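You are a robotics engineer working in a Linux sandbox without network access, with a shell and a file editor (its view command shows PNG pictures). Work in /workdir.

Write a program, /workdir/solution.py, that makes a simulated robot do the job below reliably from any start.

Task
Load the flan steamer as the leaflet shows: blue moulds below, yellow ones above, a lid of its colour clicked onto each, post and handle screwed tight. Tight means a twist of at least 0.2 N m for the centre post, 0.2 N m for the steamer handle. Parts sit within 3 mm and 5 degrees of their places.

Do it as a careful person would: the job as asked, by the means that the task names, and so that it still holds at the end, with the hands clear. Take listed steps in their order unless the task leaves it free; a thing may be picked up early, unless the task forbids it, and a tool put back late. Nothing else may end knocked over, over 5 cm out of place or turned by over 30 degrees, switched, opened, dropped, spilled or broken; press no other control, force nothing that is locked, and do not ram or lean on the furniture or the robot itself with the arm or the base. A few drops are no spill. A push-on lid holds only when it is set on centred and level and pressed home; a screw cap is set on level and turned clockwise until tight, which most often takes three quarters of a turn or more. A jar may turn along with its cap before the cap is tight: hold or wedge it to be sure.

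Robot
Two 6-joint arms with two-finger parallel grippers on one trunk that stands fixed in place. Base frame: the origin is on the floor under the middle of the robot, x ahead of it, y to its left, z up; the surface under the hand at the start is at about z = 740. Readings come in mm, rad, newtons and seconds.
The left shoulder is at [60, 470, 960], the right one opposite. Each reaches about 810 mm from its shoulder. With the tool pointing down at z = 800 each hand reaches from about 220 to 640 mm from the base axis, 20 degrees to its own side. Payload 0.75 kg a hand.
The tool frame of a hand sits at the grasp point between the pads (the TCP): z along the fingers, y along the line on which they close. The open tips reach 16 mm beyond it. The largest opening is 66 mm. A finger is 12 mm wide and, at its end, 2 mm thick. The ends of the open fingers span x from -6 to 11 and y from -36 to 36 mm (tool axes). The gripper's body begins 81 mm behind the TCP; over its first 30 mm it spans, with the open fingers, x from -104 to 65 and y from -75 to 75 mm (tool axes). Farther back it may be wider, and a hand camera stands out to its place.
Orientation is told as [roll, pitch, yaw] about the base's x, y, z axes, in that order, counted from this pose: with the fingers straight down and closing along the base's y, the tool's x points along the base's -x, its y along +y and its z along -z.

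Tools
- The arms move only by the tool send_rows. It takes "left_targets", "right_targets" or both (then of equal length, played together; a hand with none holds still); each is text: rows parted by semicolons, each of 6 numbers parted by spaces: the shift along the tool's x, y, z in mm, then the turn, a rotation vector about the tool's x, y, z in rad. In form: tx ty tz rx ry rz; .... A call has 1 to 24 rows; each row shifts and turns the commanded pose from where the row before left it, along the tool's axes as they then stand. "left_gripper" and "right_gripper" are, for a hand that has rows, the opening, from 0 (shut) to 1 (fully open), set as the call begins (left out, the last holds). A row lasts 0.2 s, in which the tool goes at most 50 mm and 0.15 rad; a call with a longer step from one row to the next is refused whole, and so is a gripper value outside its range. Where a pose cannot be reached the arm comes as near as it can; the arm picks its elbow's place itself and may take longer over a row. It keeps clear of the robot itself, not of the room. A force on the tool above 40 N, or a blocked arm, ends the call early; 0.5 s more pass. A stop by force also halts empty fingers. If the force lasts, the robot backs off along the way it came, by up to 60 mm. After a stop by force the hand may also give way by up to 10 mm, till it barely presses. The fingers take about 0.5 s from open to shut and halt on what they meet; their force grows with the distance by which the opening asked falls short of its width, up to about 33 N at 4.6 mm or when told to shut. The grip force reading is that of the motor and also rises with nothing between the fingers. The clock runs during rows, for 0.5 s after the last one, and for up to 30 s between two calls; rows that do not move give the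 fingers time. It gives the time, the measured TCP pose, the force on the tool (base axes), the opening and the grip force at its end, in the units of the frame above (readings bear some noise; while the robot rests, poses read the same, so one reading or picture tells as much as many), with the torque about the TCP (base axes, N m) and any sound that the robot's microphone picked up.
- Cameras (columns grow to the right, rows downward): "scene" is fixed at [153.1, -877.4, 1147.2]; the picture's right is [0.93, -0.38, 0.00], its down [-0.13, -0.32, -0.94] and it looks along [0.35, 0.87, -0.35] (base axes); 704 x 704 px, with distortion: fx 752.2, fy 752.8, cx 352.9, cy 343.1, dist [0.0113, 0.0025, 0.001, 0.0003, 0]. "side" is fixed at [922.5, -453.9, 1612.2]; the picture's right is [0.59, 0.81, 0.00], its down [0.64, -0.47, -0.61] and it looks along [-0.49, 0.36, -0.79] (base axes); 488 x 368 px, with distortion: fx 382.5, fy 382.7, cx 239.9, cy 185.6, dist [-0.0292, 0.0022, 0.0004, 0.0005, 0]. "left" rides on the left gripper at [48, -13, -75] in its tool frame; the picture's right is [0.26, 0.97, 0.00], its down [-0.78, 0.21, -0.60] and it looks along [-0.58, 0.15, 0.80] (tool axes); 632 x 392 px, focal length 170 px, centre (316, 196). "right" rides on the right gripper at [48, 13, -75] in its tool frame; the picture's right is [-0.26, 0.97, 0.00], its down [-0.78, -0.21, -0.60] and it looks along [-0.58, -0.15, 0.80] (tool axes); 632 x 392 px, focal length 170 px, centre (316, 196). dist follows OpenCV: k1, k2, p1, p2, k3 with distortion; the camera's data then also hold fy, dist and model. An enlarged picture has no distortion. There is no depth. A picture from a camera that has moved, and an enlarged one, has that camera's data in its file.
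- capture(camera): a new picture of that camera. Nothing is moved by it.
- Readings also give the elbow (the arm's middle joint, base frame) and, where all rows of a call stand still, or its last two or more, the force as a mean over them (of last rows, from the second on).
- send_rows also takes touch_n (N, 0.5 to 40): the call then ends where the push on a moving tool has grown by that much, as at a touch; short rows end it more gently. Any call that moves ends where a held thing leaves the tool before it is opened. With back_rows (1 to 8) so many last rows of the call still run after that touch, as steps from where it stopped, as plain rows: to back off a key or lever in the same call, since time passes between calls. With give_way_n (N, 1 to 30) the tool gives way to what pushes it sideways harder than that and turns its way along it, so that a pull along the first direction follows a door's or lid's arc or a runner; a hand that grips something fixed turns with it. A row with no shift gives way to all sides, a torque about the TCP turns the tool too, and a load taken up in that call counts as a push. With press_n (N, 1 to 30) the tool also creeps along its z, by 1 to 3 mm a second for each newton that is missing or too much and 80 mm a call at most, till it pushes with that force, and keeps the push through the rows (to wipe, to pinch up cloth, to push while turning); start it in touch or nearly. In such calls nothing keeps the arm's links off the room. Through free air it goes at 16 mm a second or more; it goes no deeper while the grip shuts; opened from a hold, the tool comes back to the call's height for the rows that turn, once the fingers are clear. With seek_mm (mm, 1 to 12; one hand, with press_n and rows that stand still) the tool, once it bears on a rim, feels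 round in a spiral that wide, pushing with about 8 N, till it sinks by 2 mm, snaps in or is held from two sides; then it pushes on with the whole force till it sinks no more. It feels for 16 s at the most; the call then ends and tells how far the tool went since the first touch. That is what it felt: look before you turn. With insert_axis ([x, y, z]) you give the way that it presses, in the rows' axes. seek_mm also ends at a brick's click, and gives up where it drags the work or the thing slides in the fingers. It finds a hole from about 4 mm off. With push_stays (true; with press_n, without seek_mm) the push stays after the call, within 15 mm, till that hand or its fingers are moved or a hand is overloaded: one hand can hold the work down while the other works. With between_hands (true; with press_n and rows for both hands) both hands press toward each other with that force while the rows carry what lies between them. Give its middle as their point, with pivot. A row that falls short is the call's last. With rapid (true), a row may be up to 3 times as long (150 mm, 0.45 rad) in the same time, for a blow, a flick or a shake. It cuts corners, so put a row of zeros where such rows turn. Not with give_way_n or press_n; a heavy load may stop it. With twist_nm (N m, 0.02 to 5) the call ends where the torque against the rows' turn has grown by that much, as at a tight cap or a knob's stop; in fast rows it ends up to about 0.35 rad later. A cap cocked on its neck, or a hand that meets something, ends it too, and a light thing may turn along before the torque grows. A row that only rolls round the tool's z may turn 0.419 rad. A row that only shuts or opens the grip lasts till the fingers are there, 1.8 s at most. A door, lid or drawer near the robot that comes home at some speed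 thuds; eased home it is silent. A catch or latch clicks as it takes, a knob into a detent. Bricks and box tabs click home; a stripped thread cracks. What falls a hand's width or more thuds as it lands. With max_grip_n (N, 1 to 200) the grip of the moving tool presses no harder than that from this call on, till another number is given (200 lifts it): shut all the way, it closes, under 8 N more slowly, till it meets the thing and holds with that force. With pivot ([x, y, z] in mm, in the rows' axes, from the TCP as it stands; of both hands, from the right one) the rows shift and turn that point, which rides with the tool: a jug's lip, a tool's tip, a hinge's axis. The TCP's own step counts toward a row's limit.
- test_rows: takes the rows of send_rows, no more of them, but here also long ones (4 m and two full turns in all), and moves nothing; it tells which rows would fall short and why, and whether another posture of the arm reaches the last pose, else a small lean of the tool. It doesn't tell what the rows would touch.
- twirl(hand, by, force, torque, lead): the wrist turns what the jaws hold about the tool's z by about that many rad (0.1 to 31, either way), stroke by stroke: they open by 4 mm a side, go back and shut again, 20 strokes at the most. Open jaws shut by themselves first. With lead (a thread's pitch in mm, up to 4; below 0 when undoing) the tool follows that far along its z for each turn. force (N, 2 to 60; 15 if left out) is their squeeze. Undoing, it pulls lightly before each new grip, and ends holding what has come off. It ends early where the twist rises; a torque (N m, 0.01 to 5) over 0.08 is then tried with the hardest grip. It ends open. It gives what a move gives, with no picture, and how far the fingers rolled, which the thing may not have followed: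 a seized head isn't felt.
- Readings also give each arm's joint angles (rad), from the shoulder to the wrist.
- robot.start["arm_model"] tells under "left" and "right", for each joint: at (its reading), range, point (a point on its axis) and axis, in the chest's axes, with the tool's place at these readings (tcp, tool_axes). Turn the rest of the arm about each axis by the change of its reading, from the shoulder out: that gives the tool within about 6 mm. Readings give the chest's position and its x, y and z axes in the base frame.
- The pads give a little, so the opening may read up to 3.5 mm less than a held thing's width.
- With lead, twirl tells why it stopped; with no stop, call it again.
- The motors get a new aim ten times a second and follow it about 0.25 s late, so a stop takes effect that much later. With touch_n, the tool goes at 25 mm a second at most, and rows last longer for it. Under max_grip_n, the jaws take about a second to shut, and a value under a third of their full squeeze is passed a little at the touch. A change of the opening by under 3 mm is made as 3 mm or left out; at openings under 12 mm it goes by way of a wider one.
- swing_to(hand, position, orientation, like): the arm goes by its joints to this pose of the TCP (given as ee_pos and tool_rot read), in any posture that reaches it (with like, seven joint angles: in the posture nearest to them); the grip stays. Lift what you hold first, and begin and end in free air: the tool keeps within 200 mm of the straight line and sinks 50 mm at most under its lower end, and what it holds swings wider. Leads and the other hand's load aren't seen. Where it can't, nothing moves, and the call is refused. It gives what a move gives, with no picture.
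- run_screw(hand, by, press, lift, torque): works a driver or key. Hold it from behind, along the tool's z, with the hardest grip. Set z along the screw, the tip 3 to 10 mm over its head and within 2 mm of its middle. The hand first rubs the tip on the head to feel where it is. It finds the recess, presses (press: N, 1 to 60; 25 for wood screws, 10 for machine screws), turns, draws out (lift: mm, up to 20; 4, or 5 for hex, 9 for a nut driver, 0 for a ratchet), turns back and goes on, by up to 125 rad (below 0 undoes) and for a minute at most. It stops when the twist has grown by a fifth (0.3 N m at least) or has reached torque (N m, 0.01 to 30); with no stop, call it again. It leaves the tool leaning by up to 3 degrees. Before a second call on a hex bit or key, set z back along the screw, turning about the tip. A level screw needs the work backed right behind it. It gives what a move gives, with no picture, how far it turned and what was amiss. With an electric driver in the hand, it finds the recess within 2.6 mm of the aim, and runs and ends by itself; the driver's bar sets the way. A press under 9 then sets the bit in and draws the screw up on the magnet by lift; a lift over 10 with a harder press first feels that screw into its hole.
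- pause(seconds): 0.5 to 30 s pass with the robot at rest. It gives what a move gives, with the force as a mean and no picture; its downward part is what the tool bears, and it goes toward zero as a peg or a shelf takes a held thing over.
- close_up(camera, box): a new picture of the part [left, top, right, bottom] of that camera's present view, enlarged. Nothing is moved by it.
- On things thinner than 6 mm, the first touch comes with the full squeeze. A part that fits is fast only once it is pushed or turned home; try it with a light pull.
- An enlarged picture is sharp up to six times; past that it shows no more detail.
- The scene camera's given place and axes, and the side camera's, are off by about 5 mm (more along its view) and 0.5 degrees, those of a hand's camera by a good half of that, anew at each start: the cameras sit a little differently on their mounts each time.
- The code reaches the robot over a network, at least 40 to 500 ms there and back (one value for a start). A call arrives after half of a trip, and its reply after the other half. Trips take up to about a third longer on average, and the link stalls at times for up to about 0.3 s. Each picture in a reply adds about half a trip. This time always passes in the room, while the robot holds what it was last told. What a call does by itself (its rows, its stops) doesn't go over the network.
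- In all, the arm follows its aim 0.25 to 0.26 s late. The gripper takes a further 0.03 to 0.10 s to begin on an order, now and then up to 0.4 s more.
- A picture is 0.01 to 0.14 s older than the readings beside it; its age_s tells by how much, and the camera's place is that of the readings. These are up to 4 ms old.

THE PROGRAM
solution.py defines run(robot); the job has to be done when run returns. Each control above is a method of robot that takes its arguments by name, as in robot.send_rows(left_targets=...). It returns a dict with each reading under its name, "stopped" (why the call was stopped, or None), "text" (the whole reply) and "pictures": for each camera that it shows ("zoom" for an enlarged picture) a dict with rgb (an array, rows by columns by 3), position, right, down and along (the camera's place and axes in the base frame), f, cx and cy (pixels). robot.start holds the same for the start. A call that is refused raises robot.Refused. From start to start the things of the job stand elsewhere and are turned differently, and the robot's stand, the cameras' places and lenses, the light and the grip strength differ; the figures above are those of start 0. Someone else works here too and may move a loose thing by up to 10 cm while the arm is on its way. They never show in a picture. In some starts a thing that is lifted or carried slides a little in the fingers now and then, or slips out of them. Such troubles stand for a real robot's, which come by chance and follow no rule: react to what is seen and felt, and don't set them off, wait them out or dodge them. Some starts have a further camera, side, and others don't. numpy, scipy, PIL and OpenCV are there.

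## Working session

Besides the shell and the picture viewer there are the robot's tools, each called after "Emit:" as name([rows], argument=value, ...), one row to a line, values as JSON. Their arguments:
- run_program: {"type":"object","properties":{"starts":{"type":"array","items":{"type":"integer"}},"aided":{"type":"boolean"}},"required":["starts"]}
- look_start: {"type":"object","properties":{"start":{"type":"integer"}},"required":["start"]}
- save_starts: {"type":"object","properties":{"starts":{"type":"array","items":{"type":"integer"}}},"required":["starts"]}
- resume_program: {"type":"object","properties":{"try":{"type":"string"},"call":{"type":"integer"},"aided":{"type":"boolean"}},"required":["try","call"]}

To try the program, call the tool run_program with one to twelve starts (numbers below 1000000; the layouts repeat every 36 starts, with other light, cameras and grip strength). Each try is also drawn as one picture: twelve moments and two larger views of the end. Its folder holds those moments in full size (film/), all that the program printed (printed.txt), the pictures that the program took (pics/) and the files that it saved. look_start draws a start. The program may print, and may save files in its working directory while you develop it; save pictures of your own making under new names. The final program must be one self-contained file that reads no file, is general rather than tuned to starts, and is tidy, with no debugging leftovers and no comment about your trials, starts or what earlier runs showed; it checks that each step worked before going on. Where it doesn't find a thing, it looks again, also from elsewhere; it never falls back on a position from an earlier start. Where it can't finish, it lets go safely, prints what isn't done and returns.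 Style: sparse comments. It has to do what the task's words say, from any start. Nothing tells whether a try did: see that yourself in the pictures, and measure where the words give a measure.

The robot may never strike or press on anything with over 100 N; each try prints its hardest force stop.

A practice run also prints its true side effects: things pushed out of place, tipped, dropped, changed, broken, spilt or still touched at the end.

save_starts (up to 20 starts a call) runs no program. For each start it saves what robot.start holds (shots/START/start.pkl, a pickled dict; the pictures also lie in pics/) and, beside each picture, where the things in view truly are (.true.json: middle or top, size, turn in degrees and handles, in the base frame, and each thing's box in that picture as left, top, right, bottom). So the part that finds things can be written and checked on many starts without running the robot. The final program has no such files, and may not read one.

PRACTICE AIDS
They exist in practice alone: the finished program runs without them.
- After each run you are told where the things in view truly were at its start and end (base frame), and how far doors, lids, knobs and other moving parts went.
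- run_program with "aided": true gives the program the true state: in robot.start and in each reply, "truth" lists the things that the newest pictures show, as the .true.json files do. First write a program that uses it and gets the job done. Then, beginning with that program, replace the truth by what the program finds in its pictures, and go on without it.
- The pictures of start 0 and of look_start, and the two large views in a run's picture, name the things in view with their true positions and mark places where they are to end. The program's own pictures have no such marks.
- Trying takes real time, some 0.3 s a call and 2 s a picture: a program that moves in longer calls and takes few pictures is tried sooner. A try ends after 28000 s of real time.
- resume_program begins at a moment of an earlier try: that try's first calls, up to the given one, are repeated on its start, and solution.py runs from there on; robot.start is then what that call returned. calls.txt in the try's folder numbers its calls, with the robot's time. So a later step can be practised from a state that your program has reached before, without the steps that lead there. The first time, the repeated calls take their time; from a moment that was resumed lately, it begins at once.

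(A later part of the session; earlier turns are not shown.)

```bash
cd /workdir/dev; cat p2_arm.py
```

```text
# ---------------------------------------------------------------- the arms

TIP = np.array([3.5, 0.0, 16.0])
FULL_WIDTH, WRIST, REACH = 66.0, 200.0, 592.0
JOINTS = [0, 1, 3, 4, 5, 6]
STIFFNESS = np.array([43, 250, 227, 10, 37, 10]) * 1e3
DOWN = np.diag([-1.0, 1.0, -1.0])


class Trouble(Exception):
    """A step went wrong and has to be taken again."""


def tool_axes(azimuth, tilt):
    """Fingers down, then tilted outward about the line on which they close."""
    return rot([0, 0, azimuth]) @ rot([0, -tilt, 0]) @ DOWN


def azimuth_of(hand):
    return np.arctan2(-hand[0, 1], hand[1, 1])


def finger(side, width, heights=(0, 45, 62)):
    return TIP + [(x, side * (width / 2 + y), -h) for h in heights for x in (-4.8 - 0.34 * h, 4.8 + 0.21 * h)
                  for y in (0.09 * h, 2.4 + 0.4 * h)]


def blinds(width):
    """The parts of the hand that its camera sees, as convex clouds."""
    root = ((17, -32), (24, -38), (28, -47), (28, -70), (-26, -70), (-22, -45))
    return [*(finger(side, width) for side in (1, -1)), block((-32, -76, -68), (20, 76, -68), 200),
            *(np.array([(x, side * (width / 2 + y), z) for x, z in root for y in (8, 27)]) for side in (1, -1))]


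def block(low, high, step=16):
    axes = [np.linspace(a, b, int(np.ceil((b - a) / step)) + 1) for a, b in zip(low, high)]
    return np.array(np.meshgrid(*axes)).reshape(3, -1).T


HAND_BODY = np.r_[block((-32, -76, -102), (28, 76, -68)), block((28, -25, -92), (65, 25, -62)),
                  block((-110, -25, -138), (-32, 25, -88), 26), block((-33, -36, -230), (33, 36, -102), 33)]


def hand_cloud(width):
    heights = np.arange(0, 80, 8)
    return np.r_[HAND_BODY, finger(1, width, heights), finger(-1, width, heights)]


def blend(A, B, part):
    return nudged(A, part * difference(B, A))


class Arm:
    """One arm. `hand` is its true pose, from the joint readings and their offsets as learnt from pictures."""

    def __init__(self, robot, name):
        self.robot, self.name, self.side = robot, name, 1 if name == "left" else -1
        start, model = robot.start, robot.start["arm_model"][name]
        chest = frame(start["chest position"], orthonormal(np.transpose(start["chest axes"])))
        self.home, self.limits = np.array(model["at"])[JOINTS], np.array(model["range"])[JOINTS]
        self.points = apply(chest, model["point"])[JOINTS]
        self.axes = np.array(model["axis"])[JOINTS] @ chest[:3, :3].T
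        self.axes /= np.linalg.norm(self.axes, axis=1)[:, None]
        self.tool = chest @ frame(model["tcp"], orthonormal(np.transpose(model["tool_axes"])))
        self.shoulder = self.points[1]
        self.offsets, self.variance = np.zeros(6), np.diag(np.array([5, 12, 12, 50, 50, 40]) ** 2 * 1e-6)
        self.extra_lag = np.zeros((2, 6))
        self.load, self.snapped = None, False
        self.take(start)
        self.aim = self.q.copy()
        s = self.side
        self.mount = frame((48.1, -12.85 * s, -75), orthonormal(
            [[0.2562 * s, -0.7758, -0.5767], [0.9666, 0.2057 * s, 0.1527 * s], [0, -0.5966, 0.8025]]))

    def take(self, reply):
        self.reply = reply
        self.q = np.array(reply[self.name + "_joint angles"])[JOINTS]
        self.width = reply[self.name + "_width"]
        self.snapped |= any(sound in str(reply.get("heard")) for sound in ("snap", "click"))
        record(self, reply)  #D
        return reply

    @property
    def hand(self):
        return self.fk(self.q + self.offsets)

    def chain(self, q):
        T, axes, points = np.eye(4), [], []
        for axis, point, angle in zip(self.axes, self.points, q - self.home):
            axes.append(T[:3, :3] @ axis)
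            points.append(apply(T, point))
            R = rot(axis * angle)
            T = T @ frame(point - R @ point, R)
        return T @ self.tool, np.array(axes), np.array(points)

    def fk(self, q):
        return self.chain(q)[0]

    def jacobian(self, q, point):
        _, axes, points = self.chain(q)
        return np.r_[np.cross(axes, point - points).T, axes.T]

    def ik(self, goal, q):
        """Joint readings at which the hand truly has this pose, or None."""
        q = q + self.offsets
        for _ in range(30):
            pose = self.fk(q)
            step = np.linalg.lstsq(self.jacobian(q, pose[:3, 3]), difference(goal, pose), rcond=None)[0]
            q = q + step / max(1, np.abs(step).max() / 0.3)
            if np.abs(step).max() < 1e-4:
                return q - self.offsets
        return None

    def allows(self, q, margin):
        return q is not None and q[4] > 0.1 + margin and (np.abs(q - self.limits.mean(1))
                                                          < np.ptp(self.limits, axis=1) / 2 - margin).all()

    def stretch(self, goal):
        return np.linalg.norm(goal[:3, 3] - WRIST * goal[:3, 2] - self.shoulder)

    def reaches(self, goal):
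        if self.stretch(goal) > REACH:
            return False
        bearing = self.bearing(goal[:3, 3] - WRIST * goal[:3, 2])
        guess = np.array([-self.side * bearing, 0.5, 1.3, 0, 1.2, self.side * wrap(azimuth_of(goal) - bearing)])
        return self.allows(self.ik(goal, guess), 0.14)

    def shift(self, by):
        self.points, self.shoulder, self.tool = self.points + by, self.shoulder + by, frame(by) @ self.tool

    def bearing(self, point):
        return np.arctan2(point[1] - self.shoulder[1], point[0] - self.shoulder[0])

    def calibrate(self, fit, height):
        """Learns the joints' offsets from a thing known to stand level at this height; gives the change of pose."""
        before, pose = self.hand, fit.pose
        H = self.jacobian(self.q + self.offsets, pose[:3, 3])[2:5]
        noise = np.linalg.inv(fit.information + fit.prior)[2:5, 2:5] * 4 + np.diag([2.0, 0.006, 0.006]) ** 2
        error = np.array([height - pose[2, 3], pose[1, 2], -pose[0, 2]])
        gain = self.variance @ H.T @ np.linalg.inv(H @ self.variance @ H.T + noise)
        self.offsets = self.offsets + gain @ error
        self.variance = (np.eye(6) - gain @ H) @ self.variance + np.diag([0, 0.3, 0.3, 0.6, 0.6, 0.3]) ** 2 * 1e-6
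        return self.hand @ inv(before)

    def find_mount(self, picture):
        """Corrects the camera's place on the hand by the outlines of the fingertips; tells if they were seen."""
        view, lines = View(picture, self.mount), []
        for side in (1, -1):
            corner = finger(side, self.width, (0, 34))
            for a, b, n in ((7, 3, 30), (2, 0, 12), (0, 4, 30)):
                along = np.linspace(0.1, 0.9, n)[:, None] * (corner[b] - corner[a])
                lines.append(np.c_[corner[a] + along, np.tile(side * (corner[a] - corner[b]), (n, 1))])
        points, tangents = np.hsplit(np.concatenate(lines), 2)
        normals = (view.project(points + 1e-3 * tangents) - view.project(points))[:, ::-1] * [1, -1]
        normals /= np.linalg.norm(normals, axis=1)[:, None]
        shifts, scale = block([-14] * 3, [14] * 3, 1.4), view.scale(TIP)
        uv = view.project((points[::3] + shifts[:, None]).reshape(-1, 3)).reshape(len(shifts), -1, 2)
        outside, inside = (cv2.remap(view.look[..., 2], (uv + s * scale * normals[::3]).astype(np.float32), None,
                                     cv2.INTER_LINEAR, borderMode=cv2.BORDER_REPLICATE) for s in (1.4, -1.4))
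        eye, prior = self.mount[:3, 3], np.diag(1 / np.array([6, 6, 6, 0.008, 0.008, 0.008]) ** 2)
        change = np.r_[shifts[np.minimum(outside - inside, 0.6).sum(1).argmax()], 0, 0, 0]
        for reach in (2.5, 1.5, 1, 1, 1):
            reach, moved = int(np.ceil(reach * scale)), apply(nudged(frame(eye), change), points - eye)
            offsets = view.match(view.project(moved), normals, np.tile(UP, (len(points), 1)), reach)
            weight = np.nan_to_num(2 / (1 + (2 * offsets / reach) ** 2) ** 2)
            J = view.jacobian(moved, normals, eye + change[:3])
            change += np.linalg.solve(J.T * weight @ J + prior, J.T @ np.nan_to_num(weight * offsets) - prior @ change)
        seen = np.mean(np.abs(offsets) < 0.4 * scale) > 0.65
        log("mount", self.name, change * [1, 1, 1, 57, 57, 57], np.mean(np.abs(offsets) < 0.4 * scale))  #D
        if seen:
            self.mount = frame(eye) @ inv(nudged(frame(eye), change)) @ self.mount
        return seen

    def view(self, points=None):
        """A picture of the hand's camera, enlarged to show the given points."""
        camera, zoom = self.hand @ self.mount, 1
        lens = self.robot.start["pictures"][self.name]
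        size = np.array(lens["rgb"].shape[1::-1])
        if points is not None:
            local = apply(inv(camera), points)
            uv = np.clip(local[:, :2] / np.maximum(local[:, 2:], 3) * lens["f"] + [lens["cx"], lens["cy"]], 0, size)
            zoom = min((size / (np.ptp(uv, axis=0) + 10)).min(), 5.5)
        if zoom > 1.2:
            half = size / zoom / 2
            middle = np.clip((uv.min(0) + uv.max(0)) / 2, half, size - half)
            box = [int(round(v)) for v in (*(middle - half), *(middle + half))]
            picture = self.robot.close_up(camera=self.name, box=box)["pictures"]["zoom"]
        else:
            picture = self.robot.capture(camera=self.name)["pictures"][self.name]
        return View(picture, camera, [apply(self.hand, cloud) for cloud in blinds(self.width)])

    def lag(self, q, rising):
        """How far each joint's command lies from the joint, as friction and weight hold it back."""
        lever = apart(self.chain(q)[2][4], self.shoulder)
        up, down = [4.5, -0.016 * lever, -2, 2.5, 3, 5], [-4.5, -0.07 * lever, -19, -2.5, -3, -5]
        return np.where(rising, up, down) * 1e-3 + np.where(rising, self.extra_lag[1], self.extra_lag[0])

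    def sync(self):
        """Sets the commanded pose outright, which rows then count from."""
        self.aim = self.q + (self.lag(self.q, True) + self.lag(self.q, False)) / 2
        pose = self.fk(self.aim)
        R = pose[:3, :3] @ DOWN
        angles = [np.arctan2(R[2, 1], R[2, 2]), -np.arcsin(R[2, 0]), np.arctan2(R[1, 0], R[0, 0])]
        self.take(self.robot.swing_to(hand=self.name, position=pose[:3, 3].tolist(),
                                      orientation=[float(a) for a in angles], like=np.insert(self.q, 2, 0).tolist()))

    def send(self, rows, width=None, **options):
        if width is not None:
            options[self.name + "_gripper"] = float(np.clip(width / FULL_WIDTH, 0, 1))
        options[self.name + "_targets"] = "; ".join(" ".join(f"{v:.5f}" for v in row) for row in rows)
        reply = self.take(self.robot.send_rows(**options))
        if reply["stopped"]:
            self.aim = self.q.copy()
        if self.load and self.width < 0.6 * self.load.kind.width:
            raise Trouble(f"the {self.load.kind.name} slipped out of the fingers")
        if reply["stopped"] and "torque" not in str(reply["stopped"]):
            raise Trouble(f"the {self.name} hand was stopped: {reply['stopped']}")
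        return reply

    def grip(self, width, rows=1, **options):
        return self.send(np.zeros((rows, 6)), width, **options)

    def path(self, goals, pace):
        """Joint readings along straight lines through the goals, one for each row, or None."""
        path, pose = [self.q], self.hand
        for goal in goals:
            step = difference(goal, pose)
            n = int(np.ceil(max(np.linalg.norm(step[:3]) / pace, np.linalg.norm(step[3:]) / 0.14, 1)))
            for k in range(n):
                path.append(self.ik(blend(pose, goal, (k + 1) / n), path[-1]))
                if not self.allows(path[-1], 0.01):
                    return None
            pose = goal
        return path[1:]

    def move(self, *goals, pace=40.0, focus=TIP, width=None, free=True, rest=1, **options):
        """Moves through the goals, placing the point `focus` of the hand as exactly as the joints allow."""
        path = self.path(goals, pace)
        if path is None:
            raise Trouble(f"the {self.name} hand can't reach {goals[-1][:3, 3].round()}")
        # The wrist's joints stick and slip, so small turns are left out and the others make up for them.
        idle = np.abs(np.array(path) - self.q).max(0) < [0, 0, 0, 0.01, 0.01, 0.015]
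        for q in path:
            J = self.jacobian(q + self.offsets, apply(self.fk(q + self.offsets), focus))[:3]
            q[:3] += np.linalg.solve(J[:, :3], J @ (idle * (q - self.q)))
            q[idle] = self.q[idle]
        at, first, rows, rising, moved = self.q.copy(), self.q, [], np.zeros(6, bool), np.zeros(6)
        for q in path:
            going = np.abs(q - at) > 0.0009
            moved = np.where(going & (rising != (q > at)), 0, moved) + going * np.abs(q - at)
            rising, at = np.where(going, q > at, rising), np.where(going, q, at)
            aim = np.where(going, q + self.lag(q, rising), self.aim)
            rows += self.rows(self.fk(self.aim), self.fk(aim))
            self.aim = aim
        rows += [np.zeros(6)] * rest
        for k in range(0, len(rows), 24):
            if self.send(rows[k:k + 24], width, **options)["stopped"]:
                return
        if free:
            miss = np.clip(at - self.q, -0.012, 0.012) * np.where(moved > 0.012, 0.35, 0.1 * (moved > 0))
            self.extra_lag += miss * np.where([~rising, rising], 1, 0.25)
        log("  move", self.name[0], len(rows), apply(self.hand, focus) - apply(goals[-1], focus), "dq", ((self.q - at) * 1e3).round(), "by", ((at - first) * 1e3).round(), "F", self.reply[self.name + "_wrist_force"], level=2)  #D

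    def roll(self, angle, width=None, **options):
        """Turns the last joint alone; clockwise from above for a hand that points down."""
        n = int(abs(angle) / 0.41) + 1
        self.aim = self.aim - [0, 0, 0, 0, 0, self.side * angle]
        self.send([[0, 0, 0, 0, 0, angle / n]] * n + [np.zeros(6)], width, **options)

    def push(self, force, focus=TIP, rows=3):
        """Bears on what the point `focus` of the hand touches with this force, by the joints' own springiness."""
        torque = force @ self.jacobian(self.q + self.offsets, apply(self.hand, focus))[:3]
        rising, falling = self.lag(self.q, True), self.lag(self.q, False)
        share = 0.5 + 0.5 * np.tanh(torque / STIFFNESS / 0.02)
        aim = self.q + share * rising + (1 - share) * falling + torque / STIFFNESS
        rows, self.aim = self.rows(self.fk(self.aim), self.fk(aim), rows), aim
        return self.send(rows)

    @staticmethod
    def rows(A, B, least=1):
        step = difference(B, A)
        n = max(int(max(np.linalg.norm(step[:3]) / 49.5, np.linalg.norm(step[3:]) / 0.148)) + 1, least)
        return [(step.reshape(2, 3) @ blend(A, B, k / n)[:3, :3]).ravel() / n for k in range(n)]
```

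```bash
cd /workdir/dev; cat p3_task.py
```

```text
# ---------------------------------------------------------------- the things on the table

class Kind:
    """A sort of part: where it is pinched, its width there, the opening for it, and how deep its seat takes it."""

    def __init__(self, name, shape, count, pinch=0.0, pad=TIP, width=0.0, gape=0.0, engage=0.0):
        self.name, self.shape, self.count = name, shape, count
        self.pinch, self.pad, self.width, self.gape, self.engage = pinch, np.array(pad), width, gape, engage


PAN_KIND, STAND_KIND = Kind("pan", PAN, 1), Kind("stand", STAND, 0)
RACK_KIND = Kind("rack", RACK, 2, 14, (2.5, 0, 8), 21, 38, STUD)
MOULD_KINDS = {c: Kind(c + " mould", MOULDS[c], 3, 40, (2.5, 0, 4), 55, 66, 6.5) for c in MOULDS}
LID_KINDS = {c: Kind(c + " lid", LIDS[c], 3, 21.5, (2.5, 0, 8.5), 15, 38, 4.7) for c in LIDS}
POST_KIND = Kind("post", POST, 1, 60, (0, 0, 6), 28, 48, 7)
HANDLE_KIND = Kind("handle", HANDLE, 1, 63, (0, 0, 6), 34, 54, 7)
SCREWS = (POST_KIND, HANDLE_KIND)
STAND_TOP, PEG_SPACING, THREAD, LID_REST, LID_HOME = TABLE + 14, 81.0, 4.0, 40.3, 39.0

# What gives each kind away in a wide picture: a hue, as a ring or disc at some height.
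SIGNS = [("red", (86, 100), 20, [PAN_KIND]), ("grey", (0, 80), 4, [RACK_KIND]),
         ("yellow", (0, 30), 22, [MOULD_KINDS["yellow"], LID_KINDS["yellow"]]),
         ("blue", (0, 30), 20, [MOULD_KINDS["blue"], LID_KINDS["blue"]]),
         ("rim", (23, 31), 45, list(MOULD_KINDS.values())),
         ("dark", (0, 18), 78, [HANDLE_KIND]), ("grey", (0, 16), 50, [POST_KIND])]
KINDS = list(dict.fromkeys(kind for *_, kinds in SIGNS for kind in kinds))


class Thing:
    """`floor` is the height at which it is known to stand level, `base` the part of the steamer that bears it."""

    def __init__(self, kind, pose, floor=None):
        self.kind, self.shape, self.pose, self.floor = kind, kind.shape, pose, floor
        self.base, self.held = None, None

    @property
    def at(self):
        return self.pose[:3, 3]

    def level(self):
        return self.pose if self.floor is None else upright([*self.at[:2], self.floor], yaw_of(self.pose))

    def cloud(self, margin=0.0, pose=None):
        points = self.shape.outline
        spread = np.sign(points - [0, 0, self.shape.height / 2]) * UP + points * [1, 1, 0] / np.hypot(
            points[:, :1], points[:, 1:2])
        return apply(self.pose if pose is None else pose, points + margin * spread)

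    def pillars(self):
        """Upright columns (x, y, radius, top) that enclose the thing."""
        lean = lean_of(self.pose)
        if lean > 6 * DEG:
            points = self.cloud()
            return np.c_[points[:, :2], np.full(len(points), 7), points[:, 2]]
        circles = self.shape.circles[self.shape.circles[:, 2] > 3.95]
        centres = apply(self.pose, circles[:, [0, 1, 3]])
        columns = np.c_[centres[:, :2], np.maximum(circles[:, 2], 8), centres[:, 2] + circles[:, 2] * np.sin(lean)]
        if self.kind is PAN_KIND:
            columns = np.r_[columns, [[*apply(self.pose, (x, y, 0))[:2], 20, TABLE + 24]
                                      for x in (-15, 15) for y in (-98, 98)]]
        return columns


def pillars(things):
    return np.concatenate([[[0, 0, 1e4, TABLE]], *(t.pillars() for t in things)])


def headroom(points, columns, margin):
    """How far the points could sink before they meet a column that is within the margin of them."""
    aside = np.hypot(points[:, :1] - columns[:, 0], points[:, 1:2] - columns[:, 1]) - columns[:, 2]
    return np.where(aside < margin, points[:, 2:] - columns[:, 3], np.inf).min()


def swung(A, B, turn, part):
    """The hand's axes on the way from A to B, turning about the vertical by `turn` in all."""
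    return rot(UP * turn * part) @ blend(A, frame(R=rot(-UP * turn)) @ B, part)[:3, :3]


class Bench:
    """What is known of the things on the table, and the looking and travelling between them."""

    def __init__(self, robot):
        self.robot = robot
        self.left, self.right = self.arms = Arm(robot, "left"), Arm(robot, "right")
        self.things, self.lost, self.parked, self.tuned = [], {}, [], []

    def all(self, kind):
        return [t for t in self.things if t.kind is kind]

    def loose(self, kind):
        return [t for t in self.all(kind) if t.base is None]

    def missing(self, kind):
        return len(self.all(kind)) < kind.count

    @property
    def pan(self):
        return self.all(PAN_KIND)[0]

    def nearest_arm(self, point):
        return min(self.arms, key=lambda arm: apart(arm.shoulder, point))

    def family(self, root):
        return [root] + [member for t in self.things if t.base is root for member in self.family(t)]

    def around(self, point, *but, within=330):
        return [t for t in self.things if t not in but and apart(t.at, point) < within]

    def forget(self, thing):
        self.things.remove(thing)
        self.lost[thing.kind] = thing.at

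    # ---- travelling

    def travel(self, arm, goal, width=None, **options):
        """Takes the hand to the goal; a load goes as low as the things in between allow."""
        for other in self.arms:
            if other is not arm and other not in self.parked:
                self.park(other)
        self.parked = [other for other in self.parked if other is not arm]
        self.cross(arm, goal, width, **options)

    def park(self, arm):
        self.cross(arm, frame((300, 540 * arm.side, TABLE + 270), tool_axes(0.3 * arm.side, 0)), FULL_WIDTH)
        self.parked.append(arm)

    def cross(self, arm, goal, width, **options):
        start, load = arm.hand, arm.load
        cloud = hand_cloud(max(arm.width, width or 0))
        cloud = np.r_[cloud, load.cloud(0, load.held)] if load else cloud
        columns = pillars([t for t in self.things if t is not load])
        corners = [start[:2, 3], goal[:2, 3]]
        if apart(*corners) > 130:  # keep in front of the leaflet
            corners[1:1] = [(600, y) for x, y in corners if x > 610]
        corners = np.array(corners)
        marks = np.r_[0, np.cumsum(np.linalg.norm(np.diff(corners, axis=0), axis=1) + 1e-6)]
        pace, short = (32 if load else 44), wrap(azimuth_of(goal) - azimuth_of(start))
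        pitch = np.linalg.norm(rotvec(swung(start, goal, short, 0).T @ rot(-UP * short) @ goal[:3, :3]))
        for turn in (short, short - np.sign(short) * 2 * np.pi):
            n = 3 * int(max(marks[-1] / pace, np.hypot(turn, pitch) / 0.135) + 1)
            way = np.linspace(0, marks[-1], n + 1)
            poses = [frame([*(np.interp(s, marks, c) for c in corners.T), 0], swung(start, goal, turn, s / way[-1]))
                     for s in way]
            need = np.array([12 - headroom(apply(pose, cloud), columns, 18 if load else 28) for pose in poses])
            if not load:
                need = np.maximum(need + 10, min(TABLE + 90, max(start[2, 3], goal[2, 3])))
            need = np.array([need[max(k - 2, 0):k + 3].max() for k in range(0, n + 1, 3)])
            need[[0, -1]] = np.maximum(need[[0, -1]], [start[2, 3], goal[2, 3]])
            need = np.minimum(np.maximum.accumulate(need), np.maximum.accumulate(need[::-1])[::-1])
            need = (need - np.abs(way[::3, None] - way[::3])).max(1)
            stops = [raised(pose, height) for pose, height in zip(poses[::3], need)]
            stops = stops[int(need[0] < start[2, 3] + 2):len(stops) - int(need[-1] < goal[2, 3] + 2)] + [goal]
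            if arm.path(stops, 48):
                return arm.move(*stops, pace=48, width=width, **options)
        raise Trouble(f"the {arm.name} hand has no way to {goal[:3, 3].round()}")

    def look_from(self, arm, point, height, swing=0.0):
        """Brings the point on the table into the free part of the hand camera's view; tells if that was possible."""
        for tilt in np.array([12, 25, 0, 38, 50]) * DEG:
            R = tool_axes(arm.bearing(point) + swing, tilt)
            ray = R @ [-0.17, 0, 1]
            goal = frame([*point[:2], TABLE] + ray * height / ray[2] - R @ arm.mount[:3, 3], R)
            if arm.reaches(goal):
                self.travel(arm, goal, FULL_WIDTH)
                return True
        return False

    # ---- looking

    def fit(self, view, thing, guess, **options):
        others = [(t.shape, t.pose) for t in self.around(guess[:3, 3], thing, within=190)]
        return Fit(view, guess, alone(thing.shape), others, **options)

    def sight(self, arm, thing, search, learn=True):
        """Looks where exactly a loose thing stands; one that has gone is forgotten."""
        level, screw = thing.floor is not None, thing.kind in SCREWS
        spread = (6, 5, 0.1, 0.1) if not level else (6, 2, 0.005, 0.05) if screw else (6, 4, 0.015, 0.05)
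        fit = self.fit(arm.view(thing.cloud(search + 4, thing.level())), thing, thing.level(), spread=spread,
                       search=search, search_yaw=0.1 * (thing.kind is RACK_KIND and search > 10))
        show("sight " + thing.kind.name, fit)  #D
        if not fit.good(0.45 if screw else 0.55) or fit.mismatch() > 0.4:
            self.forget(thing)
            raise Trouble(f"the {thing.kind.name} is not where it was")
        thing.pose = arm.calibrate(fit, thing.floor) @ fit.pose if learn and level and not screw else fit.pose

    def sight_family(self, view, root, search):
        """Looks where the pan or a rack stands, with all that it bears; tells whether it was seen."""
        members, rack = self.family(root), root.kind is RACK_KIND
        others = [(t.shape, t.pose) for t in self.around(root.at, *members, within=260)]
        fit = Fit(view, root.level(), [(t.shape, inv(root.pose) @ t.pose) for t in members], others,
                  (5, 3, 0.03, 0.04) if rack else (5, 3, 0.012, 0.001), search, 0.07 * rack)
        show("family " + root.kind.name, fit)  #D
        if fit.good(0.5, 60):
            change, shift = fit.pose @ inv(root.pose), frame((fit.pose[:3, 3] - root.at) * [1, 1, 0])
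            for t in self.family(self.pan):
                t.pose = (change if t in members else shift) @ t.pose
        return fit.good(0.5, 60)

    def sight_load(self, arm, view):
        """Looks how the load sits in the fingers."""
        thing = arm.load
        thing.pose = arm.hand @ thing.held
        fit = self.fit(view, thing, thing.pose, spread=(1.5, 1.2, 0.012, 0.03), search=2)
        if not fit.good(0.65):
            fits = [self.fit(view, thing, raised(thing.pose, -drop), spread=(3, 3, 0.08, 0.08), search=5)
                    for drop in (0, 4, 8)]
            fit = max(fits, key=lambda f: f.share) if max(f.share for f in fits) > fit.share + 0.12 else fit
        show("held " + thing.kind.name, fit)  #D
        log("   slid", difference(inv(arm.hand) @ fit.pose, thing.held) * [1, 1, 1, 57, 57, 57], "w", arm.width)  #D
        if fit.good(0.5):
            thing.pose, thing.held = fit.pose, inv(arm.hand) @ fit.pose

    # ---- searching

    def survey(self):
        for arm in self.arms:
            arm.find_mount(self.robot.start["pictures"][arm.name])
            arm.sync()
        spots = [(440, 130, 400), (520, 450, 380), (440, -110, 400), (540, -300, 380)]
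        if any(self.missing(kind) for kind in KINDS):
            self.sweep(spots, KINDS)

    def sweep(self, spots, kinds, tipped=False):
        """Looks at these spots (x, y, height, swing) and then all over the table, until the kinds are complete."""
        grid = [(x, y, 300, swing) for swing in (0, 0.7) for y in (-340, -120, 100, 340, 570) for x in (370, 640)]
        for x, y, *manner in spots + grid:
            if not any(self.missing(kind) for kind in kinds):
                return
            arm = self.nearest_arm((x, y))
            if self.look_from(arm, (x, y), *manner):
                self.scan(arm, kinds, tipped)

    def search(self, kind):
        if self.missing(kind):
            x, y = self.lost.get(kind, (450, 0))[:2]
            spots = [(x, y, 260, 0), (x, y, 260, 0.9), (x, y, 260, -0.9), (x, y, 400, 0)]
            self.sweep(spots, [kind, HANDLE_KIND] if kind is POST_KIND else [kind], True)

    def scan(self, arm, wanted, tipped):
        """Takes a closer look at all that might be one of the missing things."""
        wide = arm.view()
        if arm not in self.tuned:
            self.tune(arm, wide)
        for hue, radii, height, kinds in SIGNS:
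            tried = []
            while arm in self.tuned and len(tried) < 7 and any(k in wanted and self.missing(k) for k in kinds):
                if kinds == [POST_KIND] and (self.post_by_stand(arm, wide) or not tipped):
                    break
                wide.pose = arm.hand @ arm.mount
                known = [t.cloud(7) for t in self.things if hue not in LIDS or t.kind in kinds]
                seeds = [seed for seed in wide.blobs(hue, radii, TABLE + height, known)
                         if all(apart(seed, other) > 25 for other in tried)]
                if not seeds:
                    break
                tried.append(seeds[0])
                self.examine(arm, seeds[0], kinds, tipped)

    def tune(self, arm, wide):
        """Finds the pan, which tells how the hand really stands and ties the two arms' measures together."""
        hue, radii, height, _ = SIGNS[0]
        for seed in wide.blobs(hue, radii, TABLE + height, [])[:2]:
            view, at = arm.view(seed + block((-135, -135, 0), (135, 135, 0), 90)), seed
            for lean in (0.08, 0.03):
                fit = Fit(view, upright([*at[:2], TABLE]), alone(PAN), (), (15, 250 * lean, lean, 0.001), 400 * lean)
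                show("pan", fit)  #D
                if not fit.good(0.5, 120):
                    break
                at = (arm.calibrate(fit, TABLE) @ fit.pose)[:3, 3]
                view.pose = arm.hand @ arm.mount
            else:
                if self.missing(PAN_KIND):
                    self.things.append(Thing(PAN_KIND, upright(at, self.heading(view, at)), TABLE))
                elif apart(at, self.pan.at) < 40:
                    log("shift", self.pan.at - at)  #D
                    arm.shift((self.pan.at - at) * [1, 1, 0])
                self.tuned.append(arm)
                return

    @staticmethod
    def heading(view, at):
        """The direction square to the pan's ears."""
        angles = np.arange(360) * DEG
        points = np.array([at + polar(r, a, 22) for r in (104, 107, 110) for a in angles])
        red = (view.sample(view.tinted("red") - 0.5, points)).reshape(6, 180).mean(0)
        score = sum(np.roll(red, k) * (1 if abs(k) < 14 else -1) for k in range(-26, 27))
        return wrap((score.argmax() - 90) * DEG, np.pi)

    def examine(self, arm, seed, kinds, tipped):
        reach = max(max(k.shape.radius, k.shape.height / 2) for k in kinds) + 38
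        view = arm.view(seed + block((-reach, -reach, -15), (reach, reach, 25), 300))
        found = [self.recognise(view, Thing(kind, np.eye(4)), seed, tipped) for kind in kinds]
        score, fit, thing = max(found, key=lambda item: item[0])
        show("found %s %.2f" % (thing.kind.name, score), fit)  #D
        if score < (0.42 if thing.kind in SCREWS else 0.5):
            return
        learn = thing.floor is not None and thing.kind not in SCREWS
        thing.pose = arm.calibrate(fit, thing.floor) @ fit.pose if learn else fit.pose
        twins = sorted(self.loose(thing.kind), key=lambda t: apart(t.at, thing.at))
        if twins and (apart(twins[0].at, thing.at) < 35 or not self.missing(thing.kind)):
            self.things.remove(twins[0])
        if self.missing(thing.kind):
            self.things.append(thing)

    def recognise(self, view, thing, seed, tipped):
        """How well the thing explains what is seen toward the seed: standing, else in any pose of rest."""
        kind, eye = thing.kind, view.pose[:3, 3]
        ray = (seed - eye) / (seed[2] - eye[2])
        rate = lambda fit: (fit.share - fit.mismatch() / 2) * min(1, fit.count / 70)
        turn = 60 * DEG * (kind is RACK_KIND)
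        standing = []
        for floor in (STAND_TOP, TABLE)[kind not in SCREWS:1 + (tipped or kind not in SCREWS)]:
            middle = seed + ray * (floor + 0.75 * thing.shape.height - seed[2]) * (kind in SCREWS)
            fit = self.fit(view, thing, upright([*middle[:2], floor]), search=32, search_yaw=turn,
                           spread=(8, 3, 0.01, 0.1) if kind in SCREWS else (8, 5, 0.025, 0.1))
            standing.append((rate(fit), fit, floor))
        score, fit, thing.floor = max(standing, key=lambda item: item[0])
        if not tipped or score > 0.72 and lean_of(fit.pose) < 2 * DEG and abs(fit.pose[2, 3] - thing.floor) < 4:
            return score, fit, thing
        columns, centre = pillars(self.around(seed, within=260)), thing.shape.height / 2 * UP
        heights, fits = np.arange(TABLE, TABLE + 210, 4.0), []
        for lean in np.array((0, 12, 24) if turn else (0, 20, 40, 62, 86, 115, 145, 180)) * DEG:
            for direction in np.linspace(0, 2 * np.pi, max(int(18 * np.sin(lean)), 1), endpoint=False):
                R = rot(polar(lean, direction)) @ rot(UP * yaw_of(fit.pose))
                poses = [frame(seed + ray * (z - seed[2]) - R @ centre, R) for z in heights]
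                free = np.array([headroom(thing.cloud(0, pose), columns, -6) > -2 for pose in poses])
                fits += [self.fit(view, thing, poses[k + 1], spread=(8, 8, 0.2, 0.2), search=15)
                         for k in np.flatnonzero(free[1:] & ~free[:-1])[:3]]
        fits = [self.fit(view, thing, f.pose, spread=(8, 8, 0.2, 0.2), search=6, search_yaw=turn)
                for f in sorted(fits, key=rate)[-6:]]
        best = max(fits, key=rate, default=fit)
        if rate(best) > score + 0.05:
            score, fit, thing.floor = rate(best), best, None
        return score, fit, thing

    def post_by_stand(self, arm, wide):
        """The post stands on the other peg of the wooden stand that bears the handle."""
        for handle in self.loose(HANDLE_KIND):
            if handle.floor != STAND_TOP or POST_KIND in self.lost and self.all(STAND_KIND):
                continue
            view = arm.view(handle.at + block((-120, -120, 0), (120, 120, 70), 300))
            angles, board = np.arange(0, 360, 2) * DEG, block((10, -20, 0), (100, 20, 0), 5)
            pine = view.tinted("pine") - 0.3
            scores = [view.sample(pine, apply(upright(handle.level()[:3, 3], a), board)).mean() for a in angles]
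            stand = upright(handle.level()[:3, 3] * [1, 1, 0] + TABLE * UP, angles[np.argmax(scores)])
            post = Thing(POST_KIND, upright(apply(stand, (PEG_SPACING, 0, STAND_TOP - TABLE))), STAND_TOP)
            fit = self.fit(view, post, post.pose, spread=(5, 2, 0.005, 0.1), search=12)
            show("post by stand %.2f" % max(scores), fit)  #D
            if max(scores) > 0.1:
                post.pose = fit.pose if fit.good(0.45) else post.pose
                self.things = [t for t in self.things if t.kind is not STAND_KIND] + [post, Thing(STAND_KIND, stand)]
                return True
        return False
```

```bash
cd /workdir; ls runs/018_start1 | head -30; ls runs/018_start1 | wc -l; cut -c1-170 runs/018_start1/log.txt | grep -v "  move" | head -150
```

```text
calls.txt
film
film.png
log.txt
pics
printed.txt
records.pkl
solution.py
state130.pkl
v001.jpg
v002.jpg
v003.jpg
v004.jpg
v005.jpg
v006.jpg
v007.jpg
v008.jpg
v009.jpg
v010.jpg
v011.jpg
v012.jpg
v013.jpg
v014.jpg
v015.jpg
v016.jpg
v017.jpg
v018.jpg
v019.jpg
v020.jpg
v021.jpg
106
mount left [ 0.7  3.2  5.4 -0.   0.1 -0.3] 1.0
mount right [ 5.7  2.  -3.8  0.   0.2 -0. ] 1.0
  v001 pan | [433.6 157.7 736.6] lean 1.1 yaw 0.0 sh 0.50 n 340
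  v002 pan | [501.5 -22.5 739.7] lean 0.9 yaw 0.0 sh 0.09 n 261
  v003 pan | [461.1 138.6 742.8] lean 0.9 yaw -0.0 sh 0.42 n 251
  v004 pan | [518.5 -38.5 737.5] lean 0.3 yaw 0.0 sh 0.09 n 175
  v005 pan | [411.6 202.2 742.9] lean 4.8 yaw 0.0 sh 0.93 n 59
  v006 pan | [422.1 209.5 759.4] lean 3.2 yaw -0.0 sh 0.62 n 125
  v007 pan | [420.7 175.5 748.9] lean 1.4 yaw 0.0 sh 0.87 n 112
  v008 pan | [400.   63.6 741.4] lean 0.8 yaw -0.0 sh 0.04 n 222
  v009 pan | [433.9 175.2 744.1] lean 1.1 yaw 0.0 sh 0.89 n 149
  v010 pan | [434.5 174.3 742.7] lean 0.7 yaw 0.0 sh 0.88 n 150
  v011 found rack 0.89 | [501.3 -61.4 744.6] lean 0.9 yaw -29.5 sh 0.89 n 344
  v012 found rack 0.03 | [775.6 172.8 740.1] lean 0.6 yaw -28.5 sh 0.15 n 347
  v013 found rack 0.09 | [763.4 353.2 739.4] lean 0.8 yaw 1.6 sh 0.21 n 337
  v014 found rack 0.06 | [785.3  16.9 739.7] lean 0.3 yaw -37.5 sh 0.12 n 352
  v015 found rack 0.09 | [ 549.7 -422.3  739.5] lean 0.7 yaw -21.3 sh 0.09 n 281
  v016 found rack 0.35 | [521.  426.7 740.5] lean 1.1 yaw -8.5 sh 0.35 n 173
  v017 found yellow lid 0.92 | [ 446.1 -215.8  740.4] lean 0.2 yaw 0.1 sh 0.97 n 93
  v018 found yellow lid -0.19 | [691.  468.  738.5] lean 1.2 yaw 0.1 sh 0.12 n 75
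  v019 found yellow mould 0.82 | [328.5 -16.  742.9] lean 0.3 yaw -0.0 sh 0.85 n 110
  v020 found yellow mould -0.23 | [791.2 255.  739.9] lean 0.9 yaw -0.0 sh 0.17 n 198
  v021 found yellow mould -0.01 | [764.6  78.  737.9] lean 0.8 yaw 0.1 sh 0.27 n 223
  v022 found yellow lid -0.01 | [782.2  83.8 741. ] lean 0.4 yaw -0.0 sh 0.28 n 102
  v023 found blue lid 0.89 | [ 601.4 -265.1  739.8] lean 0.6 yaw -0.2 sh 0.94 n 113
  v024 found blue lid 0.94 | [ 339.3 -234.4  739.5] lean 0.5 yaw 0.0 sh 0.95 n 86
  v025 found blue lid -0.10 | [773.9 243.1 739.4] lean 1.3 yaw 1.0 sh 0.33 n 87
  v026 found blue mould -0.21 | [756.1 270.1 740.8] lean 0.5 yaw 0.1 sh 0.18 n 199
  v027 found yellow mould -0.17 | [639.5 381.  738.5] lean 0.8 yaw 0.0 sh 0.23 n 196
  v028 found blue mould -0.20 | [566.3 164.  739.3] lean 1.3 yaw -0.1 sh 0.07 n 241
  v029 found blue mould -0.21 | [687.  166.  740.8] lean 1.1 yaw 0.1 sh 0.13 n 227
  v030 found yellow mould 0.03 | [757.1  74.1 741.7] lean 0.4 yaw -0.0 sh 0.30 n 227
  v031 found yellow mould -0.21 | [702.3  43.3 740.1] lean 0.5 yaw -0.0 sh 0.18 n 236
  v032 found blue mould -0.22 | [683.1 278.3 740.1] lean 0.7 yaw 0.1 sh 0.11 n 208
  v033 found handle 0.68 | [645.1 178.3 753.2] lean 0.2 yaw -0.2 sh 0.74 n 105
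  v034 post by stand 0.59 | [601.1 244.5 753.8] lean 0.2 yaw 0.4 sh 0.76 n 130
  v035 found rack 0.93 | [509.4 423.7 736.2] lean 0.8 yaw -5.3 sh 0.93 n 162
  v036 found yellow mould 0.94 | [ 711.4 -215.9  739.3] lean 0.4 yaw 0.1 sh 0.95 n 259
  v037 found yellow lid 0.13 | [787.7 113.9 743.1] lean 0.9 yaw 0.5 sh 0.49 n 59
  v038 found yellow lid -0.09 | [738.9  57.3 738.6] lean 1.4 yaw 0.1 sh 0.22 n 69
  v039 found blue lid 0.77 | [ 597.7 -277.4  741.5] lean 0.6 yaw -0.0 sh 0.97 n 68
  v040 found blue mould -0.20 | [841.  -23.6 737.7] lean 0.3 yaw 0.3 sh 0.06 n 254
  v041 found blue mould -0.19 | [ 795.2 -487.8  739.9] lean 0.4 yaw -0.0 sh 0.06 n 177
  v042 found yellow mould 0.03 | [751.6  62.  740.8] lean 2.3 yaw -0.0 sh 0.28 n 146
  v043 found blue mould -0.18 | [721.4 -25.8 738.7] lean 0.2 yaw -0.1 sh 0.07 n 288
  v044 found yellow mould -0.21 | [810.8  88.1 738.5] lean 1.1 yaw -0.0 sh 0.20 n 243
  v045 found blue mould -0.16 | [533.8 172.7 738.5] lean 0.4 yaw 0.0 sh 0.05 n 168
  v046 found blue mould -0.12 | [ 703.8 -519.7  740.2] lean 1.3 yaw -0.1 sh 0.10 n 129
  v047 pan | [430.  166.6 740.5] lean 3.7 yaw 0.0 sh 0.81 n 368
  v048 pan | [439.3 188.6 740.9] lean 0.2 yaw 0.0 sh 0.79 n 368
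shift [ -5.3 -14.5   1.5]
  v049 found yellow lid 0.79 | [704.6 475.2 741.5] lean 0.2 yaw 0.6 sh 0.94 n 62
  v050 found yellow lid 0.06 | [770.7  25.7 739.2] lean 0.9 yaw 0.2 sh 0.35 n 110
  v051 found yellow lid 0.10 | [773.6  30.3 741.8] lean 1.7 yaw 0.3 sh 0.36 n 110
  v052 found yellow mould -0.29 | [739.6 341.6 739.6] lean 1.3 yaw 0.0 sh 0.11 n 207
  v053 found blue mould -0.26 | [ 818.1 -437.6  740.4] lean 0.1 yaw -0.0 sh 0.07 n 171
  v054 found yellow mould -0.20 | [712.   49.  739.9] lean 1.0 yaw 0.0 sh 0.19 n 248
  v055 found yellow mould -0.02 | [763.5  36.9 741.7] lean 0.9 yaw 0.1 sh 0.27 n 232
  v056 found yellow mould -0.30 | [ 654.6 -427.9  739.8] lean 0.2 yaw -0.0 sh 0.15 n 190
  v057 found blue mould -0.15 | [ 663.  -493.2  741.2] lean 0.9 yaw 0.0 sh 0.17 n 177
  v058 found blue mould -0.10 | [559.2 231.5 741. ] lean 0.3 yaw 0.0 sh 0.08 n 222
  v059 found blue mould -0.23 | [685.4 309.6 738.9] lean 0.5 yaw -0.0 sh 0.10 n 200
  v060 found yellow lid -0.05 | [802.7 199.8 742.3] lean 0.9 yaw -0.1 sh 0.18 n 149
  v061 found yellow mould -0.01 | [738.8  38.7 740.8] lean 0.5 yaw 0.0 sh 0.28 n 301
  v062 found yellow lid -0.21 | [779.3 340.9 741.6] lean 0.8 yaw -0.0 sh 0.15 n 114
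  v063 found yellow lid 0.46 | [ 433.6 -215.2  737.7] lean 0.1 yaw 0.0 sh 0.91 n 43
  v064 found blue mould -0.02 | [746.3 204.  739.7] lean 1.0 yaw -0.0 sh 0.25 n 266
  v065 found blue mould -0.22 | [ 509.8 -376.9  739.2] lean 0.5 yaw -0.0 sh 0.16 n 112
  v066 found blue mould -0.30 | [ 480.5 -489.9  740.6] lean 1.8 yaw -0.1 sh 0.10 n 102
  v067 found yellow mould -0.20 | [711.3  54.7 739.4] lean 1.1 yaw -0.1 sh 0.19 n 298
  v068 found yellow mould -0.03 | [737.8  39.  741.1] lean 1.4 yaw 0.0 sh 0.26 n 304
  v069 found blue mould -0.28 | [ 487.5 -415.6  739.3] lean 0.9 yaw 0.0 sh 0.15 n 127
  v070 found blue mould -0.13 | [703.8 205.4 740.1] lean 0.5 yaw 0.1 sh 0.16 n 217
  v071 found blue mould -0.15 | [835.1 105.8 741.4] lean 1.3 yaw -0.1 sh 0.17 n 274
  v072 found yellow lid 0.87 | [524.  682.5 739.9] lean 0.3 yaw 0.0 sh 0.92 n 103
  v073 found yellow mould 0.96 | [335.6 384.1 738.9] lean 0.1 yaw 0.0 sh 0.97 n 189
  v074 found blue lid 0.91 | [320.1 604.2 740.3] lean 0.2 yaw 0.0 sh 0.94 n 93
  v075 found blue mould 0.28 | [ 346.  -104.   741.7] lean 0.9 yaw -0.0 sh 0.72 n 55
  v076 found blue mould -0.18 | [768.1 180.8 741.9] lean 0.7 yaw -0.0 sh 0.19 n 228
  v077 found blue mould 0.87 | [288.1 273.2 738.2] lean 0.2 yaw -0.0 sh 0.91 n 198
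  v078 found yellow mould -0.12 | [692.6  56.6 741.5] lean 2.7 yaw -0.2 sh 0.24 n 98
  v079 found yellow mould 0.08 | [762.2  11.4 739.7] lean 1.8 yaw -0.1 sh 0.32 n 106
  v080 found blue mould -0.26 | [705.8  92.6 739.9] lean 0.5 yaw -0.0 sh 0.08 n 223
  v081 found blue mould -0.19 | [663.2 101.1 740.2] lean 0.5 yaw 0.0 sh 0.12 n 149
  v082 found blue mould -0.20 | [680.6 329.  740.9] lean 1.3 yaw -0.1 sh 0.11 n 258
  v083 found blue mould -0.13 | [792.9 362.4 740.7] lean 0.2 yaw -0.0 sh 0.09 n 302
  v084 found blue mould -0.02 | [705.5 330.3 737.9] lean 0.9 yaw 1.5 sh 0.17 n 248
  v085 found blue mould 0.02 | [582.1 261.4 741. ] lean 0.2 yaw 0.0 sh 0.07 n 164
  v086 found blue mould -0.07 | [661.1 203.4 742.9] lean 0.4 yaw 0.0 sh 0.04 n 143
  v087 found blue mould -0.19 | [709.  212.6 738.8] lean 1.1 yaw -0.0 sh 0.18 n 90
  v088 found blue mould -0.24 | [814.8 324.4 738.9] lean 0.6 yaw 0.1 sh 0.14 n 289
  v089 found blue mould -0.18 | [707.6  80.3 740.3] lean 1.1 yaw -0.0 sh 0.13 n 82
  v090 found blue mould 0.92 | [306.3 506.9 739.5] lean 1.4 yaw 0.1 sh 0.92 n 168
  v091 found blue mould -0.13 | [543.4 285.1 740.8] lean 0.9 yaw 0.0 sh 0.08 n 133
  v092 found blue mould -0.12 | [724.5 182.1 742.7] lean 1.6 yaw -0.2 sh 0.27 n 64
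  v093 found blue mould -0.15 | [700.5 344.9 740.2] lean 0.4 yaw -0.0 sh 0.06 n 151
  v094 found blue mould -0.16 | [723.6 339.5 742.4] lean 0.5 yaw 0.0 sh 0.08 n 160
  v095 found blue mould -0.21 | [686.8 224.  738.5] lean 1.4 yaw 0.0 sh 0.11 n 95
  v096 found blue mould -0.17 | [726.2 360.7 740.7] lean 0.5 yaw 0.0 sh 0.04 n 188
  v097 found blue mould 0.91 | [ 356.4 -108.7  742.9] lean 0.7 yaw 0.0 sh 0.94 n 122
THING pan [434.6 174.1 742. ] yaw -1.0 steamer pan [-5.4 -5.9  2.5] -1.0
THING rack [502.5 -59.6 742.7] yaw -29.4 flan rack [-0.4 -5.6  2.7] 1.6
THING yellow lid [ 446.1 -215.7  740.3] yaw 0.1 flan lid [ 8.2 -6.7  0.7] 
THING yellow mould [329.  -15.8 742.2] yaw 0.1 flan mould [ 1.1 -8.8  2.7] 
THING blue lid [ 338.9 -234.2  739.6] yaw -0.1 flan lid [ 8.9 -9.2  0. ] 
THING handle [645.1 178.3 753.2] yaw -0.2
THING post [601.1 244.5 753.8] yaw 0.4 centre post [-4.7  0.5  0.3] 
THING stand [645.1 178.3 740. ] yaw 128.0
THING rack [522.1 424.7 739.4] yaw -6.4 flan rack [  0.2 -15.2  -0.6] 0.6
THING yellow mould [ 711.8 -215.7  739.6] yaw 0.2 flan mould [  5.9 -12.6   0.1] 
THING blue lid [ 598.  -277.2  741. ] yaw -0.2 flan lid [  6.1 -13.1   1.4] 
THING yellow lid [704.1 474.5 740.6] yaw 0.6 flan lid [-6.9 -5.5  1.1] 
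THING yellow lid [525.4 682.  740.2] yaw -0.2 flan lid [-9.6 -7.   0.6] 
THING yellow mould [335.7 383.8 739.2] yaw 0.0 flan mould [-9.2 -6.2 -0.3] 
THING blue lid [320.4 604.2 740.2] yaw -0.0 flan lid [-8.6 -6.7  0.7] 
THING blue mould [288.4 272.7 738.8] yaw 0.1 flan mould [-7.6 -7.4 -0.7] 
THING blue mould [306.6 506.9 739.7] yaw 0.1 flan mould [-12.9  -6.9   0.2] 
THING blue mould [ 358.8 -110.3  741.5] yaw -0.4 flan mould [ 2.9 -8.5  2. ] 
MARK survey call 130 t 89.2 {'swing_to': (2, 2), 'send_rows': (19, 48), 'capture': (15, 17), 'close_up': (94, 96)}
```

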